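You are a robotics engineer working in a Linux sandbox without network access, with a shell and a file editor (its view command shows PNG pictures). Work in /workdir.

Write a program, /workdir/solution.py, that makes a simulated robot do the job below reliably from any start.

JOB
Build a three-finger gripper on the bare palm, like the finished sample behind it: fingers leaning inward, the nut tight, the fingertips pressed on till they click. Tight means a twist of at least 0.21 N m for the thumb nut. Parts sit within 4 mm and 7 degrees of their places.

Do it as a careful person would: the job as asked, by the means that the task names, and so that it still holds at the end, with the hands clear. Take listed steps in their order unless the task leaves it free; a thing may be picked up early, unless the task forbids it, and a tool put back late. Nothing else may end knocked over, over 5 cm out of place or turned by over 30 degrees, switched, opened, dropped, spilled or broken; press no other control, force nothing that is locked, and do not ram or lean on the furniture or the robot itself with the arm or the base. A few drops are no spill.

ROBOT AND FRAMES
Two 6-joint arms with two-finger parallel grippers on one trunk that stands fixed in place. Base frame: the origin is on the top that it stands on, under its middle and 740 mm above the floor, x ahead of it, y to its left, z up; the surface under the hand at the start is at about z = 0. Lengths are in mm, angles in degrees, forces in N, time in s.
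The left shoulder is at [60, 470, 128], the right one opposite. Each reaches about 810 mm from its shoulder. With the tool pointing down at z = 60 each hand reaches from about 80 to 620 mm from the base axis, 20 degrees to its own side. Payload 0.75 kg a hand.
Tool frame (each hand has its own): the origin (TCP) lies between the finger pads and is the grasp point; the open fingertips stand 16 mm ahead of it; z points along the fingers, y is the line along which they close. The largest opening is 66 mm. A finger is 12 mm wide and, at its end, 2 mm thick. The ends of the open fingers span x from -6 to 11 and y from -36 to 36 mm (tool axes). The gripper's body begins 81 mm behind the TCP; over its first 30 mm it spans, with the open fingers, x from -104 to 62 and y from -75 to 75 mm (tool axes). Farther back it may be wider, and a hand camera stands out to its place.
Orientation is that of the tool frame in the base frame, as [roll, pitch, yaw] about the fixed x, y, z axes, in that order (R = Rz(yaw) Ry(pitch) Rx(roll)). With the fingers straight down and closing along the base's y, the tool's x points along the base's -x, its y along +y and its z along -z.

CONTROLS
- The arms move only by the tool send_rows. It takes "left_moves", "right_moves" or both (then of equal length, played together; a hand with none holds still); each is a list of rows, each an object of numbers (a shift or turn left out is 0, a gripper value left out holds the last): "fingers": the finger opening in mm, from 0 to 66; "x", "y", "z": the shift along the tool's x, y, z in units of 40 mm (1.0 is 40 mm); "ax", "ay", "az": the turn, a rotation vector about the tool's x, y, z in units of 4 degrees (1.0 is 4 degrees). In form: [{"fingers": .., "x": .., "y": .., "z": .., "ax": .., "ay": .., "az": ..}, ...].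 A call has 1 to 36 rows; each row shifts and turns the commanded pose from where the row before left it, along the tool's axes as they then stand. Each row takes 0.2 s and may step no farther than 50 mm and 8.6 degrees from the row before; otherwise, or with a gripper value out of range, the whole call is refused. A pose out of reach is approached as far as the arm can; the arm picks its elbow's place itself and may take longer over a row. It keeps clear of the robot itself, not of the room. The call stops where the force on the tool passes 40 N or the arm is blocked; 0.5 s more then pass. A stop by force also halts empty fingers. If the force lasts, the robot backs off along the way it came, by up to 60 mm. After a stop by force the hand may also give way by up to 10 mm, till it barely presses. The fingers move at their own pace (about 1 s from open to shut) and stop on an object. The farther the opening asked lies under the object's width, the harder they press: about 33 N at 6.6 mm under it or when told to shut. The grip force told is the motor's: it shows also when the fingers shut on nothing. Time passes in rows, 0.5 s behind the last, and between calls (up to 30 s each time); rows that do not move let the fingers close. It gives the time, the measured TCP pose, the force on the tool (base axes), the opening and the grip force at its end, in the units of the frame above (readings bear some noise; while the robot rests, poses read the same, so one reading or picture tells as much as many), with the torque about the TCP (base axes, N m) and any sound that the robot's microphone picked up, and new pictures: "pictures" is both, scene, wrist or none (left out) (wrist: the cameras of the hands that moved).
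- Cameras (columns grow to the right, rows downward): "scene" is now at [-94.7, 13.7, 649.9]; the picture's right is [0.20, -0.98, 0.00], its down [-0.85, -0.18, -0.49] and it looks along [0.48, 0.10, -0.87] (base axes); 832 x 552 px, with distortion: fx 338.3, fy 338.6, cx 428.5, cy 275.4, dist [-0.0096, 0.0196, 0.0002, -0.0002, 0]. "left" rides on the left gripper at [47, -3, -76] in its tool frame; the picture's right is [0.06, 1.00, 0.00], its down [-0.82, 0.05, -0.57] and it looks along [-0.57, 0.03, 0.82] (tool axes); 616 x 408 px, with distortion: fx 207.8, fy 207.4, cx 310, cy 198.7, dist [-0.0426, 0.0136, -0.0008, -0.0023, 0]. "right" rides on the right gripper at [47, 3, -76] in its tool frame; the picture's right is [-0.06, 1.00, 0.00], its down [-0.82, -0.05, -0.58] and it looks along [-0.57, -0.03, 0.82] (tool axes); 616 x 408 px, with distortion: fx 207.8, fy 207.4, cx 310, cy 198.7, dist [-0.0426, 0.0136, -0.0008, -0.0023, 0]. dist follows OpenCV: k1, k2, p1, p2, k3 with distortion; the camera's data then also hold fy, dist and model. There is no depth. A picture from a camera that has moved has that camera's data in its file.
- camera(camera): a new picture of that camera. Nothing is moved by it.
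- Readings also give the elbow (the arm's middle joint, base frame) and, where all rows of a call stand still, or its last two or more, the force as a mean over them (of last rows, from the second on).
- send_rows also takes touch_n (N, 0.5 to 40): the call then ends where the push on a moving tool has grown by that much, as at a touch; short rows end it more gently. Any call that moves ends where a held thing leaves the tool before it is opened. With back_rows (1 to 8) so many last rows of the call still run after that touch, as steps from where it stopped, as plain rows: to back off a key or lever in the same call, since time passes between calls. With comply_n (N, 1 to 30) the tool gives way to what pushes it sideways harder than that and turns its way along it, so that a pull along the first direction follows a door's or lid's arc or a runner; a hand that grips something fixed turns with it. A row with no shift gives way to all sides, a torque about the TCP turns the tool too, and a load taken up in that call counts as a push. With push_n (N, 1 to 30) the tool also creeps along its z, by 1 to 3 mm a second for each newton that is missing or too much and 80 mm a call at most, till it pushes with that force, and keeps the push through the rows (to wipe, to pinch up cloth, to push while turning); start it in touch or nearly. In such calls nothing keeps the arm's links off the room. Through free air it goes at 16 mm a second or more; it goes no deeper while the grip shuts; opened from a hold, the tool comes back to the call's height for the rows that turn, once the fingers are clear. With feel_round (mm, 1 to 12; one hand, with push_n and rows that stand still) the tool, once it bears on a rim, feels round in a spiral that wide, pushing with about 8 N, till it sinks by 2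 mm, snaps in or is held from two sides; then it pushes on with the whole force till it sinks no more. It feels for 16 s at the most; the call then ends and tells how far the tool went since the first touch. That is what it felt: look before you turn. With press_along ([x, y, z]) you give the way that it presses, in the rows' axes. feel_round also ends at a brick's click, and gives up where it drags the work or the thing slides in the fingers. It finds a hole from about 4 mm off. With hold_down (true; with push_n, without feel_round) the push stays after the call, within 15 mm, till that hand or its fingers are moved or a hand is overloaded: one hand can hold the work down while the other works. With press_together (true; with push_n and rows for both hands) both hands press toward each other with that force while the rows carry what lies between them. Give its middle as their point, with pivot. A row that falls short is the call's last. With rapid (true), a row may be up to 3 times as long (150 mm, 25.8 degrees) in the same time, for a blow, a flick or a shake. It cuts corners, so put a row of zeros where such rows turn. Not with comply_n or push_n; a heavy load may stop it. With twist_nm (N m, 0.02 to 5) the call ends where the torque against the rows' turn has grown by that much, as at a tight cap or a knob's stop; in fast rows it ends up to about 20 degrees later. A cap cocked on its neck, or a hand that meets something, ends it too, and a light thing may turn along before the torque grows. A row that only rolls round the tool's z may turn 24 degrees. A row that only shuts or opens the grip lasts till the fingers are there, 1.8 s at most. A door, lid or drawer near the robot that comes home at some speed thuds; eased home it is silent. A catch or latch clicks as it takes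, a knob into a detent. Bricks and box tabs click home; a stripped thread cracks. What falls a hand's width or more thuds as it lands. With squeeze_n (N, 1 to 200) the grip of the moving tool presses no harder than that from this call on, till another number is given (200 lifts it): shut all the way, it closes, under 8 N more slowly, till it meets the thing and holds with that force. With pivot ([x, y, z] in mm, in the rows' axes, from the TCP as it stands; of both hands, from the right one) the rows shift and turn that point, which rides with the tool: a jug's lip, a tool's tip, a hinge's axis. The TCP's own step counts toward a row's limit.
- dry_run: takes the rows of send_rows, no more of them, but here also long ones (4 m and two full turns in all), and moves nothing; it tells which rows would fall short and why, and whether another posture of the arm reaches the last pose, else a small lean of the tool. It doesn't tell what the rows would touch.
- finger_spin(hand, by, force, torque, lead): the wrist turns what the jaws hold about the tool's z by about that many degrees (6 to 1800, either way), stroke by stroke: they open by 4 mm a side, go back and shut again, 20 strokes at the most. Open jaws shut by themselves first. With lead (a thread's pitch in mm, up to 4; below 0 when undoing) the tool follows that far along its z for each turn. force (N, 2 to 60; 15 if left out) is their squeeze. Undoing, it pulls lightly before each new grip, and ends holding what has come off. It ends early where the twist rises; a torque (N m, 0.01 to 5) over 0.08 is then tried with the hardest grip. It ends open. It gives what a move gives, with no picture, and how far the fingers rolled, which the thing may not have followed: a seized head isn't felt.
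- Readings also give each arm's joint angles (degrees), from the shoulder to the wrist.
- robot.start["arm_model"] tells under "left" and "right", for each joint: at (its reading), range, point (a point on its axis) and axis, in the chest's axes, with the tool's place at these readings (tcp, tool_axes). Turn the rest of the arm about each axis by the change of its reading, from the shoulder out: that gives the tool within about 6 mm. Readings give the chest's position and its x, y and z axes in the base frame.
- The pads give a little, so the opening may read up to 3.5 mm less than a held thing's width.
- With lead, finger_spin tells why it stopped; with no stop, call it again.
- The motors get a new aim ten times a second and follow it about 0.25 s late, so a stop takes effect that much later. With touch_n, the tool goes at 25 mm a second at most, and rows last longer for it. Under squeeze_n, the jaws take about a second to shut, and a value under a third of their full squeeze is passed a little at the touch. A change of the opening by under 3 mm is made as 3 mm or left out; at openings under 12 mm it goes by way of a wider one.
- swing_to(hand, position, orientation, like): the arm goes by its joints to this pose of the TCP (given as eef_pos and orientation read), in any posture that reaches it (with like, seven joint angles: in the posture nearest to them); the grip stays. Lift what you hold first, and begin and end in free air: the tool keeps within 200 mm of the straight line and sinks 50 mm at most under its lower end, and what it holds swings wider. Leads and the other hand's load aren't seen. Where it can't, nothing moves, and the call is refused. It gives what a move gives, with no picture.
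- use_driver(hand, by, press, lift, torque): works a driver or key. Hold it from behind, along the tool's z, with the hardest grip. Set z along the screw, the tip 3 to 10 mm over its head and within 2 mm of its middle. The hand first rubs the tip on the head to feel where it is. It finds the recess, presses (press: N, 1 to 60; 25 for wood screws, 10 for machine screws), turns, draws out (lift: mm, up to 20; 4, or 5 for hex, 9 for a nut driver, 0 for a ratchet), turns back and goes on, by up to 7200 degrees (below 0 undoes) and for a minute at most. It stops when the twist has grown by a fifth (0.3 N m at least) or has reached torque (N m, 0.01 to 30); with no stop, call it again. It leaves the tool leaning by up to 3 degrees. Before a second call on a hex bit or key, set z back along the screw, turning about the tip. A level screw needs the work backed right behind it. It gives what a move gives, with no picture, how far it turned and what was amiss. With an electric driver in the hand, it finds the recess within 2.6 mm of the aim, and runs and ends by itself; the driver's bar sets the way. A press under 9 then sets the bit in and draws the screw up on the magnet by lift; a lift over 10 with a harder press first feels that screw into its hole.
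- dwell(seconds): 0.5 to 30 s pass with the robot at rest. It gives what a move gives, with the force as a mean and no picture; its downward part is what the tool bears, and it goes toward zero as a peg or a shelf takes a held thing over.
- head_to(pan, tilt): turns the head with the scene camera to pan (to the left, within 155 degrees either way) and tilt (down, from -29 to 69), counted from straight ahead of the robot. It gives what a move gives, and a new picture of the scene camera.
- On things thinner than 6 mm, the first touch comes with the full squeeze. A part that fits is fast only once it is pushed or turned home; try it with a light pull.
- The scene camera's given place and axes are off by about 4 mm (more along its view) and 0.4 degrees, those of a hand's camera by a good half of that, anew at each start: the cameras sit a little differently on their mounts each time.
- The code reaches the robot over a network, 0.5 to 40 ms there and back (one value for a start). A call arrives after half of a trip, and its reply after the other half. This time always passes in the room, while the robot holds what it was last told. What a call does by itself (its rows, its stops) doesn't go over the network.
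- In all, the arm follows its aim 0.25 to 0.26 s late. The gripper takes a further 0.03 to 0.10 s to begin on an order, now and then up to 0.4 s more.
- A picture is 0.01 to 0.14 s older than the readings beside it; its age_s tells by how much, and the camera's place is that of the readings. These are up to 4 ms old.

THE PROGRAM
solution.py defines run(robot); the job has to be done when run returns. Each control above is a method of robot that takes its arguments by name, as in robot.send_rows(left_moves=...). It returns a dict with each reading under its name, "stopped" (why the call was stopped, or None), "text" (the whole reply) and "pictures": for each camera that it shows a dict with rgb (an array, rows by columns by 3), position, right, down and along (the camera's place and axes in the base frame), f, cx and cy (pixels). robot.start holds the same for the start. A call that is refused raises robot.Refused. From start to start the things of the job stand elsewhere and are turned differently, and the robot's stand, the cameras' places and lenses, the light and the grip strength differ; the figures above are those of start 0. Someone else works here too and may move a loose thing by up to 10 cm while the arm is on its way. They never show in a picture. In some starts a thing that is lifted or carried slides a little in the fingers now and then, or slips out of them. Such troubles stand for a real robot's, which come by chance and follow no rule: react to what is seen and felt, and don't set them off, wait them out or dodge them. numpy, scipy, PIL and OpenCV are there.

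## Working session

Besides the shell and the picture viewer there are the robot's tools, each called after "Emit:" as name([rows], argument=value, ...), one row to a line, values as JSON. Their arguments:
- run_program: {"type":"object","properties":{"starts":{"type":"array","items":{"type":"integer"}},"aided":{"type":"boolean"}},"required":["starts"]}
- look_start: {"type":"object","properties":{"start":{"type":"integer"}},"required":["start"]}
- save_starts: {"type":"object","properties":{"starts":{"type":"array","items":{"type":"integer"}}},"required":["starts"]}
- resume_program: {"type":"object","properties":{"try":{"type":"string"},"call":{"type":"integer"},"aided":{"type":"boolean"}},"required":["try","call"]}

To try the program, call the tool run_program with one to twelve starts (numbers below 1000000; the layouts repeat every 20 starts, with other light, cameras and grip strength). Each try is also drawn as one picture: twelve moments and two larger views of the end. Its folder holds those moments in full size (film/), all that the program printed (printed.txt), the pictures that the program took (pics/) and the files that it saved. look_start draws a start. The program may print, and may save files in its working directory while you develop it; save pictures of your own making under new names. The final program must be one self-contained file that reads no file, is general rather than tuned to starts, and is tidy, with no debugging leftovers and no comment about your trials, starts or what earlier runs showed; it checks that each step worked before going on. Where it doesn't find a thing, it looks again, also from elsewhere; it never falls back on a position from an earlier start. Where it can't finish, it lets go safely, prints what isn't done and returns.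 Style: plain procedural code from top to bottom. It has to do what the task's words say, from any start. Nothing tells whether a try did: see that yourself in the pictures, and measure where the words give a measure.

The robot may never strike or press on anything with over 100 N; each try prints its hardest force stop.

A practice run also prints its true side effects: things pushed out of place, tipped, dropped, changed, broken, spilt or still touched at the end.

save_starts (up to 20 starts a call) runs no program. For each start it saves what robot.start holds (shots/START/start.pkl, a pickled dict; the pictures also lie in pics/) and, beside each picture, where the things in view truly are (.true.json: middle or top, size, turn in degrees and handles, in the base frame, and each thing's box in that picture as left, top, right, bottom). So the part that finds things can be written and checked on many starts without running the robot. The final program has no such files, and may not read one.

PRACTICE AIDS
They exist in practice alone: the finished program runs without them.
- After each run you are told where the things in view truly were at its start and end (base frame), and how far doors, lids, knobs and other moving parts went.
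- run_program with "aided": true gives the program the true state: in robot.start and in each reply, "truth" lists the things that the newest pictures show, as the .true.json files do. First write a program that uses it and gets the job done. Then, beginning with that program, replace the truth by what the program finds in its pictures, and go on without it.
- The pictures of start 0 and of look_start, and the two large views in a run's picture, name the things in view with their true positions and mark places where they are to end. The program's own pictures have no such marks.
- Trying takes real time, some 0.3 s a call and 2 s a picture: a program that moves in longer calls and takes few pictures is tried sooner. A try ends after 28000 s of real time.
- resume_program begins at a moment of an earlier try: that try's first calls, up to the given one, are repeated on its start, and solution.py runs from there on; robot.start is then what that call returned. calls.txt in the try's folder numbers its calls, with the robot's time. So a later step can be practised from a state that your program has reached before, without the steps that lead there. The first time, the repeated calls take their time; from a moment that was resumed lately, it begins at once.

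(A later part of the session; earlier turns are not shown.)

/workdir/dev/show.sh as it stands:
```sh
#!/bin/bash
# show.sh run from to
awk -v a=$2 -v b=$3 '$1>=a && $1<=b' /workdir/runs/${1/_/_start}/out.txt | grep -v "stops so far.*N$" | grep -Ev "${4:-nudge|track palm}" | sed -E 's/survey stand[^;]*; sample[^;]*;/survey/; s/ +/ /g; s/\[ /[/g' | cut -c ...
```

```bash
cd /workdir && cat dev/lib.py; cat dev/t_probe4.py | head -60; cat dev/t_tips.py
```

```text
import json,glob,pickle,sys,time
from core import *
import mont
np.set_printoptions(suppress=True,precision=2,linewidth=200)
def picture(f):
    c=json.load(open(f[:-4]+'.json')); c['rgb']=cv2.imread(f)[...,::-1].copy(); return c
def view_of(f,hand=()):
    c=picture(f); return make_view(c,camera_pose(c),hand)
KIND={'gripper palm':'palm','clamp plate':'plate','knuckle':'knuckle','gripper finger':'finger','thumb nut':'nut','rubber fingertip':'tip','finger holder':'holder'}
def true_pose(t):
    k=KIND[t['name']];P=shift(*t['centre'])@turn('z',t['yaw'])
    m={'palm':(0,0,48),'plate':(0,0,11),'knuckle':(-8,0,19),'finger':(-3.5,0,49),'nut':(0,0,7.5),'tip':(0,0,13.5),'holder':(0,0,12)}[k]
    P=P@shift(*-np.array(m,float))
    if k=='palm':P=P@turn('z',90)
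    return k,P
def draw(view,groups,others=(),scale=4,pad=12,gamma=0.75,box=None):
    U=[project(view,visible_edges(view,b,others)[:,:3]) for b in groups]
    A=np.vstack(U+[project(view,place(b[0][1],b[0][0].corners)) for b in groups])
    x0,y0=np.clip(A.min(0)-pad,0,view.size-20).astype(int);x1,y1=np.clip(A.max(0)+pad,20,view.size).astype(int)
    if box is not None:x0,y0,x1,y1=box
    if scale>50: scale=scale/max(x1-x0,y1-y0)
    im=(255*(view.rgb[y0:y1,x0:x1,::-1]/255.)**gamma).astype(np.uint8)
    im=cv2.resize(im,None,fx=scale,fy=scale,interpolation=cv2.INTER_CUBIC)
    for u,col in zip(U,itertools.cycle([(0,0,255),(0,255,255),(255,0,255),(255,255,0)])):
        for p in u: cv2.circle(im,tuple(np.round(((p-[x0,y0]+0.5)*scale-0.5)*8).astype(int)),6 if scale<2.5 else 8,col,-1,cv2.LINE_AA,3)
    return im
def load_state(f):
    st=pickle.load(open(f,'rb'))
    cell = Record(robot=None, scene_error=st["scene_error"], **st["extra"])
    cell.things = [make_thing(k, p) for k, p, _ in st["things"]]
    for t, (_, _, on) in zip(cell.things, st["things"]): t.on = None if on is None else cell.things[on]
    cell.arms = {s: Record(robot=None, **a) for s, a in st["arms"].items()}
    for a in cell.arms.values(): a.held = None if a.held is None else cell.things[a.held]
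    cell.palm = of_kind(cell, "palm")[0]
    return cell
def rundir(s): return '/workdir/runs/'+s.replace('_','_start')+'/'
def state_at(run,n):
    fs=[f for f in sorted(glob.glob(rundir(run)+'state*.pkl')) if int(f[-7:-4])<=n]
    st=pickle.load(open(fs[-1],'rb')); cell=load_state(fs[-1])
    for t,f in zip(cell.things,st['fast']): t.fast=f
    for a in cell.arms.values(): a.failed=getattr(a,"failed",[])
    cell.refuted={k:[x for x in v if np.ndim(x)==1] for k,v in cell.refuted.items()}
    for k,v in {}.items():
        if not hasattr(cell,k): setattr(cell,k,v)
    return cell
def wrist_at(run,n,opening,close=True):
    """the cell (last checkpoint) and the hand's view at tracer call n"""
    cell=state_at(run,n); s=[s for s in pickle.load(open(rundir(run)+'sends.pkl','rb')) if s['n']<=n][-1]
    arm=cell.arms[s['side']]; eye=(links(arm,s['q1'])[2]@arm.nominal_mount)[:3,3]
    fs=[f for f in glob.glob(rundir(run)+'pics/*_%s.json'%arm.side) if n<=int(f.split('/')[-1][:3])<n*1.25+20]
    f=min(fs,key=lambda f:norm(json.load(open(f))['position']-eye)); c=picture(f[:-5]+'.png')
    arm.read=camera_pose(c)@inv(arm.nominal_mount); arm.q=joints(arm,arm.read); arm.opening=opening
    v=make_view(c,tool_pose(arm)@arm.mount,jaws_at(tool_pose(arm),opening))
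    if close: v.colours['white']=v.colours['grey']
    return cell,arm,v
def sheet(ims,H=300,W=1400):
    ims=[cv2.resize(i,(int(i.shape[1]*H/i.shape[0]),H),interpolation=cv2.INTER_AREA) for i in ims]; rows=[[]]
    for i in ims:
        if sum(j.shape[1] for j in rows[-1])+i.shape[1]>W: rows.append([])
        rows[-1].append(i)
    W=max(sum(j.shape[1] for j in r) for r in rows)
    cv2.imwrite('/tmp/m.png',np.vstack([np.pad(np.hstack(r),((0,0),(0,W-sum(j.shape[1] for j in r)),(0,0))) for r in rows]))
def label(im,s): cv2.putText(im,s,(4,16),0,0.5,(255,255,255),1); return im
def scene_at(run,n):
    cell=state_at(run,n); d=rundir(run)
    ns=[int(l.split()[0]) for l in open(d+'out.txt') if ' survey ' in l]
    fs=[f for f in sorted(glob.glob(d+'pics/*_scene.json')) if '000_' not in f and abs(json.load(open(f))['right'][0])<0.05]
    c=picture(fs[max(i for i,m in enumerate(ns) if m<=n)][:-5]+'.png')
    return cell,make_view(c,cell.scene_error@camera_pose(c))
def desc(kind,P): return '%s at %s z-axis %s'%(kind,place(P,SHAPES[kind].middle).round(),P[:3,2].round(2))
from core import *
import pickle
np.set_printoptions(suppress=True, precision=1, linewidth=200)
B = [(d,p) for d,p in pickle.load(open('/tmp/B.pkl','rb')) if not d['mast']]
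M=np.diag([1,-1,1,1.])
P=[shift(-60,-470)@(M@p@M if d['side']=='right' else p) for d,p in B]
P=np.array([p for p in P if p[2,3]<110 and norm(p[:2,3])<215])
print(len(P))
def boxd(pts,bx,by,h,c):
    q=np.abs(pts)-[bx,by,0]; q[...,2]=pts[...,2]-h
    dia=(np.abs(pts[...,0])+np.abs(pts[...,1]))/2**.5-c
    flat=np.maximum(norm(np.maximum(q[...,:2],0),axis=-1)+np.minimum(q[...,:2].max(-1),0),dia)
    q=np.stack([flat,q[...,2]],-1)
    return norm(np.maximum(q,0),axis=-1)+np.minimum(q.max(-1),0)
def allp(local): return np.einsum('nij,kj->nki',P[:,:3,:3],local)+P[:,None,:3,3]
def model(v):
    bx,by,h,c,m,y0,y1,z1,x1=v
    t=np.linspace(0,1,6)[:,None]
    local=np.vstack([(1-t)*[3,s*y0,12]+t*[x*x1,s*y1,z1] for s in (1,-1) for x in (1,-1)])
    return boxd(allp(local),bx,by,h,c).min(1)-m
for m in (10,20,30):
    s=least_squares(lambda v: np.r_[model(v),(v[4]-m)*3],[100,100,75,130,m,33,50,-70,10],loss='soft_l1',f_scale=2)
    print(s.x, np.percentile(s.fun[:-1],[2,10,50,90,98]))
J=cloud_of(jaws_at(np.eye(4),66)); A=allp(J)
s=least_squares(lambda v: boxd(A,*v[:4]).min(1)-v[4],[100,100,75,130,10],loss='soft_l1',f_scale=2); print(s.x,np.percentile(s.fun,[2,10,50,90,98]))
for i in np.argsort(-s.fun)[:8]: print(s.fun[i].round(1), P[i][:3,3], P[i][:3,2].round(2)*100, P[i][:3,0]*100)
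for i in np.argsort(s.fun)[:8]: print(s.fun[i].round(1), P[i][:3,3], P[i][:3,2].round(2)*100, P[i][:3,0]*100)
print()
cloud=cloud_of([(SHAPES['base'],np.eye(4))])
old=np.array([gap([(HAND,p)]+jaws_at(p,38),cloud) for p in P])
for r in (115,120,125):
    for h in (90,100):
        d=np.maximum(norm(A[...,:2],axis=-1)-r,A[...,2]-h).min(1)
        print(r,h,np.percentile(d,[2,10,50,90,98]),np.percentile(np.minimum(d,old),[2,10,50,90,95,98,100]))
import re,glob,sys
import numpy as np
num=lambda s:[float(x) for x in re.findall(r"-?\d+\.?\d*",s)]
rows=[]
for f in sorted(sum([glob.glob(f'/workdir/runs/{p}_start*/out.txt') for p in sys.argv[1:]],[])):
    cur=None
    for l in open(f):
        t=l.split()
        if len(t)<2: continue
        if t[1]=='plan':
            cur=None
            if t[2]=='tip' and ' seat ' in l: cur=dict(run=f.split('/')[-2],n=t[0],side=t[3],pitch=t[5],L=[],ups=0,snap=None,g=None,gs=[]); rows.append(cur)
        elif cur is not None:
            if t[1]=='line_up': cur['ups']+=1
            if t[1]=='grip' and cur['snap'] is None: cur['g']=num(l.split('vs plan')[1]); cur['gs'].append(cur['g'])
            if t[1]=='lower':
                v=num(l.split('lower')[1]); 
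                if cur['snap'] is None: cur['L'].append(v)
                elif cur['snap']=='next': cur['snap']=v
            if 'snap' in l and '>>' in l and cur['snap'] is None: cur['snap']='next'
            if t[1]=='let_go': cur=None
out=[]
for r in rows:
    if not r['L']: continue
    L=np.array([v for v in r['L'] if len(v)==10]); 
    first=next((v[3] for v in L if v[9]>5.5),np.nan)
    g=r['g']
    print(r['run'][:3],r['run'][-3:],r['n'],r['side'][0],'p',r['pitch'],'ups',r['ups'],'steps',len(L),'touch %.1f'%first,'last h %.1f F %.0f maxF %.0f'%(L[-1][3],L[-1][9],L[:,9].max()),'snap', '%.1f'%r['snap'][3] if isinstance(r['snap'],list) else r['snap'],'grip x %.1f z %.1f p %.1f'%(g[0],g[2],g[4]))
print()
for r in rows:
    L=np.array([v for v in r['L'] if len(v)==10])
    if len(L) and ((L[:,3]>6.3)&(L[:,9]>7)).any():
        print('SEQ',r['run'][:3],r['run'][-3:],r['n'],'p',r['pitch'],' '.join('%.1f/%.0f'%(v[3],v[9]) for v in L if v[3]<12), 'snap', '%.1f'%r['snap'][3] if isinstance(r['snap'],list) else r['snap'])
```

```bash
cd /workdir && grep -h -i "short\|reach" runs/02[3-5]_start*/out.txt | cut -c1-420 | head -24; grep -c "" runs/025_start179/calls.txt; head -5 runs/025_start179/calls.txt | cut -c1-300; python3 dev/t_tips.py 024 025 | cut -c1-220 | tail -45
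```

```text
787      >> send_rows {} right hand out of reach, approached as far as the arm can: row 1 (row 1: the arm can't take that pose from this posture; short by 0.0 mm and 3.0 degrees)
470      >> send_rows {} right hand out of reach, approached as far as the arm can: row 1 (row 1: the arm can't take that pose from this posture; short by 0.0 mm and 3.0 degrees)
542      >> send_rows {} left hand out of reach, approached as far as the arm can: row 1 (row 1: the arm can't take that pose from this posture; short by 0.0 mm and 3.0 degrees)
 99     >> send_rows {} left hand out of reach, approached as far as the arm can: row 2 (row 2: the arm would meet the robot's body; short by 14.0 mm and 1.0 degrees)
101     >> send_rows {} left hand out of reach, approached as far as the arm can: row 1 (row 1: the arm would meet the robot's body; short by 7.0 mm and 0.0 degrees)
102     >> send_rows {} left hand out of reach, approached as far as the arm can: row 1 (row 1: the arm would meet the robot's body; short by 7.0 mm and 1.0 degrees)
103     >> send_rows {} left hand out of reach, approached as far as the arm can: row 1 (row 1: the arm would meet the robot's body; short by 5.0 mm and 1.0 degrees)
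106     >> send_rows {} left hand out of reach, approached as far as the arm can: row 1 (row 1: the arm would meet the robot's body; short by 5.0 mm and 2.0 degrees)
129     >> send_rows {} left hand out of reach, approached as far as the arm can: row 4 (row 4: joint 5 at its end (1 is at the shoulder); short by 11.0 mm and 0.0 degrees)
133     >> send_rows {} left hand out of reach, approached as far as the arm can: row 1 (row 1: joint 5 at its end (1 is at the shoulder); short by 12.0 mm and 5.0 degrees)
154     >> send_rows {} left hand out of reach, approached as far as the arm can: row 1 (row 1: joint 5 at its end (1 is at the shoulder); short by 19.0 mm and 3.0 degrees)
158     >> send_rows {} left hand out of reach, approached as far as the arm can: row 1 (row 1: joint 5 at its end (1 is at the shoulder); short by 12.0 mm and 5.0 degrees)
170     >> send_rows {} left hand out of reach, approached as far as the arm can: row 10 (row 10: joint 5 at its end (1 is at the shoulder); short by 8.0 mm and 1.0 degrees)
172     >> send_rows {} left hand out of reach, approached as far as the arm can: row 1 (row 1: joint 5 at its end (1 is at the shoulder); short by 6.0 mm and 4.0 degrees)
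174     >> send_rows {} left hand out of reach, approached as far as the arm can: row 1 (row 1: joint 5 at its end (1 is at the shoulder); short by 8.0 mm and 3.0 degrees)
177     >> send_rows {} left hand out of reach, approached as far as the arm can: row 1 (row 1: joint 5 at its end (1 is at the shoulder); short by 29.0 mm and 3.0 degrees)
178     >> send_rows {} left hand out of reach, approached as far as the arm can: row 1 (row 1: joint 5 at its end (1 is at the shoulder); short by 25.0 mm and 4.0 degrees)
186     >> send_rows {} left hand out of reach, approached as far as the arm can: row 2 (row 2: joint 5 at its end (1 is at the shoulder); short by 10.0 mm and 3.0 degrees)
204     >> send_rows {} left hand out of reach, approached as far as the arm can: row 6 (row 6: joint 5 at its end (1 is at the shoulder); short by 16.0 mm and 2.0 degrees)
206     >> send_rows {} left hand out of reach, approached as far as the arm can: row 1 (row 1: joint 5 at its end (1 is at the shoulder); short by 10.0 mm and 3.0 degrees)
211     >> send_rows {} left hand out of reach, approached as far as the arm can: row 36 (row 36: the arm would meet the robot's body; short by 3.0 mm and 1.0 degrees)
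212     >> send_rows {} left hand out of reach, approached as far as the arm can: row 1 (row 1: the arm would meet the robot's body; short by 8.0 mm and 3.0 degrees)
213     >> send_rows {} left hand out of reach, approached as far as the arm can: row 1 (row 1: the arm would meet the robot's body; short by 6.0 mm and 3.0 degrees)
214     >> send_rows {} left hand out of reach, approached as far as the arm can: row 1 (row 1: the arm would meet the robot's body; short by 9.0 mm and 6.0 degrees)
1036
1 1.2 s send_rows
2 2.0 s send_rows
3 5.2 s send_rows
4 9.5 s send_rows
5 10.7 s head_to
024 168 455 r p 15 ups 1 steps 12 touch 6.0 last h 3.1 F 10 maxF 10 snap -1.1 grip x 1.1 z -1.1 p 0.3
024 168 487 r p 15 ups 1 steps 9 touch 7.0 last h 7.0 F 6 maxF 6 snap 1.7 grip x -0.7 z -1.3 p -0.3
024 168 516 l p 30 ups 1 steps 6 touch 6.1 last h 4.5 F 12 maxF 12 snap 0.2 grip x 0.3 z -4.2 p 1.5
024 169 402 r p 0 ups 1 steps 9 touch 2.1 last h 0.0 F 10 maxF 10 snap -3.2 grip x -3.8 z 1.9 p 6.4
024 169 431 r p 0 ups 1 steps 7 touch 5.6 last h 3.3 F 12 maxF 12 snap -0.9 grip x 0.5 z -0.2 p -1.4
024 169 460 r p 0 ups 1 steps 11 touch 8.3 last h 0.7 F 26 maxF 26 snap -12.2 grip x -1.0 z -0.7 p 0.8
025 170 372 r p 0 ups 1 steps 14 touch -0.9 last h -4.6 F 26 maxF 26 snap -5.7 grip x -6.6 z 7.6 p 14.6
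025 170 408 r p 0 ups 1 steps 8 touch 3.6 last h 1.5 F 8 maxF 8 snap -3.3 grip x -3.3 z 0.5 p 6.5
025 170 438 r p 15 ups 1 steps 10 touch 5.0 last h 4.1 F 11 maxF 11 snap -1.5 grip x -0.5 z -0.1 p 0.1
025 171 421 r p 0 ups 1 steps 12 touch 3.7 last h -1.1 F 23 maxF 23 snap -3.1 grip x -6.1 z 5.4 p 11.8
025 171 453 r p 0 ups 1 steps 11 touch 6.6 last h 1.2 F 6 maxF 8 snap -0.7 grip x -0.3 z -1.3 p -0.5
025 171 487 r p 15 ups 1 steps 8 touch 7.0 last h 5.0 F 8 maxF 8 snap 0.5 grip x 0.6 z -0.5 p 0.4
025 172 377 r p 0 ups 1 steps 8 touch 5.5 last h 3.2 F 13 maxF 13 snap -0.7 grip x -1.0 z -1.4 p 0.5
025 172 405 r p 0 ups 1 steps 7 touch 5.2 last h 3.4 F 13 maxF 13 snap -0.3 grip x -1.1 z -2.0 p 0.3
025 172 432 r p 0 ups 1 steps 5 touch 9.1 last h 6.6 F 10 maxF 10 snap 3.5 grip x 2.5 z -5.3 p -4.9
025 173 380 r p 0 ups 1 steps 16 touch -0.5 last h -2.6 F 28 maxF 28 snap -5.2 grip x -6.7 z 6.4 p 14.9
025 173 416 r p 0 ups 1 steps 16 touch 0.2 last h -4.2 F 25 maxF 25 snap -7.0 grip x -4.8 z 6.1 p 12.8
025 173 453 r p 0 ups 1 steps 17 touch -0.6 last h -4.7 F 23 maxF 24 snap -7.2 grip x -5.9 z 4.5 p 14.5
025 174 387 l p 15 ups 1 steps 6 touch 3.6 last h 2.6 F 12 maxF 12 snap -0.2 grip x 0.7 z -4.5 p 0.8
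025 174 417 r p 15 ups 1 steps 9 touch 10.1 last h 6.1 F 5 maxF 7 snap 1.0 grip x 0.4 z -2.1 p -0.5
025 174 447 r p 15 ups 1 steps 5 touch 5.1 last h 4.0 F 12 maxF 12 snap 1.3 grip x -0.1 z -2.0 p -1.0
025 175 458 r p 0 ups 1 steps 9 touch 6.9 last h 2.7 F 11 maxF 11 snap -1.0 grip x -0.0 z 0.1 p 0.8
025 175 487 l p 15 ups 1 steps 10 touch 4.7 last h 3.4 F 10 maxF 10 snap -0.7 grip x -1.3 z -2.3 p -0.0
025 175 518 r p 15 ups 1 steps 10 touch 5.4 last h 2.1 F 7 maxF 12 snap -1.4 grip x 0.4 z -2.6 p -1.2
025 176 400 r p 15 ups 1 steps 7 touch 5.4 last h 3.2 F 14 maxF 14 snap -0.4 grip x -1.5 z -2.5 p -0.1
025 176 428 r p 15 ups 1 steps 10 touch 4.8 last h 3.7 F 10 maxF 10 snap -0.6 grip x -0.5 z -2.7 p 0.2
025 176 458 r p 15 ups 1 steps 9 touch 6.5 last h 5.5 F 8 maxF 8 snap 0.5 grip x -0.9 z -1.1 p -0.7
025 177 368 r p 0 ups 1 steps 8 touch 3.3 last h 2.1 F 10 maxF 10 snap -1.6 grip x -0.8 z -1.2 p 1.4
025 177 396 r p 0 ups 1 steps 9 touch 0.0 last h -2.1 F 20 maxF 20 snap -4.8 grip x -5.6 z 6.2 p 12.2
025 177 425 r p 0 ups 1 steps 6 touch 4.2 last h 1.6 F 7 maxF 10 snap -1.2 grip x -0.6 z -1.0 p 0.2
025 178 500 r p 15 ups 2 steps 29 touch 9.3 last h -0.3 F 15 maxF 29 snap -4.0 grip x -3.5 z -4.7 p -6.0
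025 178 639 r p 15 ups 2 steps 16 touch nan last h -7.4 F 0 maxF 3 snap None grip x -2.4 z 1.6 p 4.5
025 178 690 r p 15 ups 1 steps 6 touch nan last h -8.6 F 2 maxF 2 snap None grip x -0.6 z -3.9 p -1.2
025 179 813 l p 0 ups 1 steps 13 touch 1.8 last h -3.1 F 21 maxF 21 snap -12.9 grip x -4.4 z 4.4 p 12.3
025 179 847 l p 15 ups 1 steps 6 touch 4.3 last h 3.2 F 13 maxF 13 snap -0.3 grip x 1.6 z -4.5 p -0.7
025 179 895 l p 0 ups 1 steps 14 touch -1.2 last h -6.1 F 18 maxF 24 snap next grip x -6.3 z 6.3 p 14.5
025 186 421 r p 0 ups 1 steps 8 touch 4.3 last h 4.3 F 10 maxF 10 snap -0.1 grip x -0.3 z -2.4 p 1.1
025 186 451 r p 0 ups 1 steps 8 touch 4.8 last h 3.8 F 10 maxF 10 snap 0.4 grip x -0.7 z -2.8 p -0.2
025 186 479 r p 0 ups 1 steps 9 touch 5.3 last h 4.9 F 10 maxF 10 snap -0.1 grip x 0.9 z -2.2 p 0.1

SEQ 024 161 486 p 0 10.8/1 10.1/3 9.2/14 8.9/16 8.8/20 9.4/4 5.1/9 4.4/11 2.1/8 snap 0.2
SEQ 024 167 499 p 30 8.9/9 7.7/12 7.4/12 snap 3.7
SEQ 024 169 460 p 0 9.3/0 8.3/7 8.0/8 8.1/8 7.4/12 3.1/10 2.1/16 1.7/22 1.6/22 0.7/26 snap -12.2
SEQ 025 172 432 p 0 11.6/3 9.1/7 6.6/10 snap 3.5
SEQ 025 178 500 p 15 9.8/2 9.7/3 9.3/7 9.0/12 9.0/13 9.1/12 9.1/13 9.1/15 8.9/16 8.8/18 2.0/17 1.1/20 0.5/20 -0.9/26 -2.0/29 -3.0/28 11.1/2 10.7/3 4.1/2 2.6/3 2.0/6 2.2/1 1.9/3 1.2/5 -0.3/15 snap -4.0
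```

```bash
cd /workdir && dev/show.sh 025_178 515 545 "nudge" 170; cat dev/t_tipgrip.py
```

```text
515 grip share 0.70 amt 35 change [0.19 -0.27 -0.88] vs plan [1.19 -0.21 -4.04 -0.35 -1.85 0.09] open 19.8
515 track palm share 0.84 amt 421 cover 0.61 [-0.63 0.01 0.31 -0.2 0.38 0.37]
518 lower 19.0 at [0.27 -1.3 19.75] rot [0.08 -0.17 0.04] F [2.6 7.1 2.2]
519 lower 16 at [0.16 0.45 17. ] rot [-0.45 -0.1 -0.31] F [3.1 6.6 2.1]
520 grip share 0.70 amt 34 change [0.32 -0.74 0.69] vs plan [1.45 -0.15 -4.8 -0.2 -1.15 0.05] open 20.5
520 track palm share 0.85 amt 347 cover 0.62 [0.03 -0.04 -0.3 -0.14 -0.04 0.08]
521 lower 12 at [0.5 0.38 13.15] rot [-0.22 0.01 -0.18] F [3.2 8.1 1.7]
522 lower 9.2 at [0.03 0.37 9.85] rot [-0.23 0.01 -0.24] F [3. 6.8 1.8]
523 lower 5.8 at [-0.35 -0.52 9.7 ] rot [-0.69 0.14 0.13] F [2. 6.7 3.3]
524 lower 5.7 at [0.25 0.08 9.35] rot [-1.19 0.61 -0.14] F [1.4 6. 6.8]
525 lower 5.3 at [0.3 0.51 9.03] rot [-1.35 0.76 -0.09] F [2.8 5.6 11.5]
526 lower 5.0 at [-0.15 0.15 9.01] rot [-1.14 0.68 0.19] F [0.6 0.1 12.8]
527 lower 5.0 at [-0.36 -0.05 9.1 ] rot [-1.14 0.68 0.19] F [0.8 2.4 12.4]
528 lower 5.1 at [-0.43 -0.29 9.09] rot [-1.03 0.76 -0.09] F [0.5 1.7 13.3]
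529 lower 5.1 at [0.39 -0.18 9.06] rot [-1.08 0.87 0.23] F [0. -0.2 15.3]
530 lower 5.1 at [0.24 0.01 8.95] rot [-1.06 0.97 0.06] F [0. -0.8 15.6]
531 lower 5.0 at [-1.38 0.56 8.8 ] rot [-1.07 0.26 -0.02] F [-0.8 -0.8 17.8]
532 lower 4.8 at [-0.54 -0.2 2.04] rot [-0.35 -0.06 -0.14] F [0.2 0.5 16.7]
533 lower -2.0 at [0.17 -0.23 1.12] rot [-0.22 -0. 0.07] F [1. 2.9 20.3]
534 lower -2.9 at [0.29 0.54 0.45] rot [-0.44 -0.04 0.07] F [-0.5 -0.1 20.4]
535 lower -3.5 at [0.6 1.7 -0.95] rot [-0.71 0.15 -0.17] F [0.2 2. 25.6]
536 lower -4.9 at [0.45 0.99 -2.04] rot [-0.63 0.03 0.02] F [1.7 4.8 28.9]
537 lower -6.0 at [0.07 -0.44 -2.95] rot [-0.16 -0.12 -0.01] F [1. 4.5 27.5]
538 grip share 0.56 amt 23 change [-5.42 2.13 -7.58] vs plan [-3.35 -0.48 -2.43 -0.23 -8.73 0.04] open 19.5
538 track palm share 0.78 amt 260 cover 0.62 [-0.19 -1.1 0.37 -0.43 0.2 0.61]
538 line_up
540 grip share 0.61 amt 24 change [-0.18 -2.17 2.43] vs plan [-3.63 -0.5 -4.46 -0.33 -6.3 0.06] open 19.5
540 track palm share 0.88 amt 216 cover 0.67 [0.39 1.73 0.18 1.12 -0.05 -0.38]
543 lower 16 at [-0.3 -0.25 12.66] rot [0.21 -0.29 -0.1 ] F [2.9 7.3 2.3]
544 grip share 0.60 amt 24 change [0.11 -0.28 0.27] vs plan [-3.54 -0.5 -4.72 -0.42 -6.03 0.09] open 19.5
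544 track palm share 0.79 amt 218 cover 0.65 [-0.56 -0.93 -0.76 -0.72 0.09 -0.47]
545 lower 12 at [0.09 -1.34 11.09] rot [-0.67 -0.54 -0.18] F [2.9 8.3 1.9]
from lib import *
import re,core
num=lambda s:[float(x) for x in re.findall(r"-?\d+\.?\d*",s)]
R=[];ims=[]
for f in sorted(glob.glob('/workdir/runs/02[45]_start*/out.txt')):
    run=f.split('/')[-2].replace('_start','_'); L=list(open(f)); cur=None
    for l in L:
        t=l.split()
        if t[1]=='plan': cur=dict(g=[],pitch=int(t[5]),h=[],snap=None) if t[2]=='tip' and ' seat ' in l and 'tilt 0>' in l else None
        if cur is None: continue
        if t[1]=='grip': cur['g'].append((int(t[0]),num(l.split('vs plan')[1])))
        if 'heard: snap' in l and '>>' in l: cur['snap']=1
        if t[1]=='lower':
            v=num(l.split('lower')[1]); cur['h'].append((v[3],v[9]))
        if t[1]=='let_go':
            if cur['snap'] and len(cur['g'])==3:
                grasp=[g for g in GRASPS['tip'] if g.pitch==cur['pitch']]
                grip=None; txt=''
                for n,old in cur['g']:
                    cell,arm,v=wrist_at(run,n,old[6])
                    if grip is None:
                        best=None
                        for g in grasp:
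                            if g.cost>0: continue
                            s=(tool_pose(arm)@inv(g.pose))[2,2]
                            if best is None or s>best[0]: best=(s,g)
                        g=best[1]; grip=inv(g.pose)
                    arm.held=make_thing('tip',None); arm.grip=grip
                    try: see_grip(arm,v)
                    except Trouble: txt+=' LOST'; continue
                    grip=arm.grip; v.hand=v.hand[:2]
                    fe=fit_edges(v,bodies_of([arm.held]),[],arm.held.pose,[1e-3]*6,reaches=(1.5,))
                    txt+=' %.2f %s'%(fe.share,to_step(grip@g.pose)[[0,2,4]].round(1))
                oldgrip=from_step(np.array(old[:6]))@inv(g.pose); T=tool_pose(arm)
                d=(T@grip-T@oldgrip)[:3,3]
                touch=next((h for h,F in cur['h'] if F>5.5),np.nan)
                R.append((cur['h'][-1][0],cur['h'][-1][0]+d[2],touch,touch+d[2],cur['h'][-2][0],cur['h'][-2][0]+d[2]))
                print(run,n,'p',cur['pitch'],txt,'old',np.array(old)[[0,2,4]].round(1),'d',d.round(1),'snap %.1f->%.1f touch %.1f->%.1f'%R[-1][:4])
            cur=None
R=np.array(R); print(np.nanmedian(R,0),np.nanpercentile(R,84,axis=0)-np.nanpercentile(R,16,axis=0))
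```

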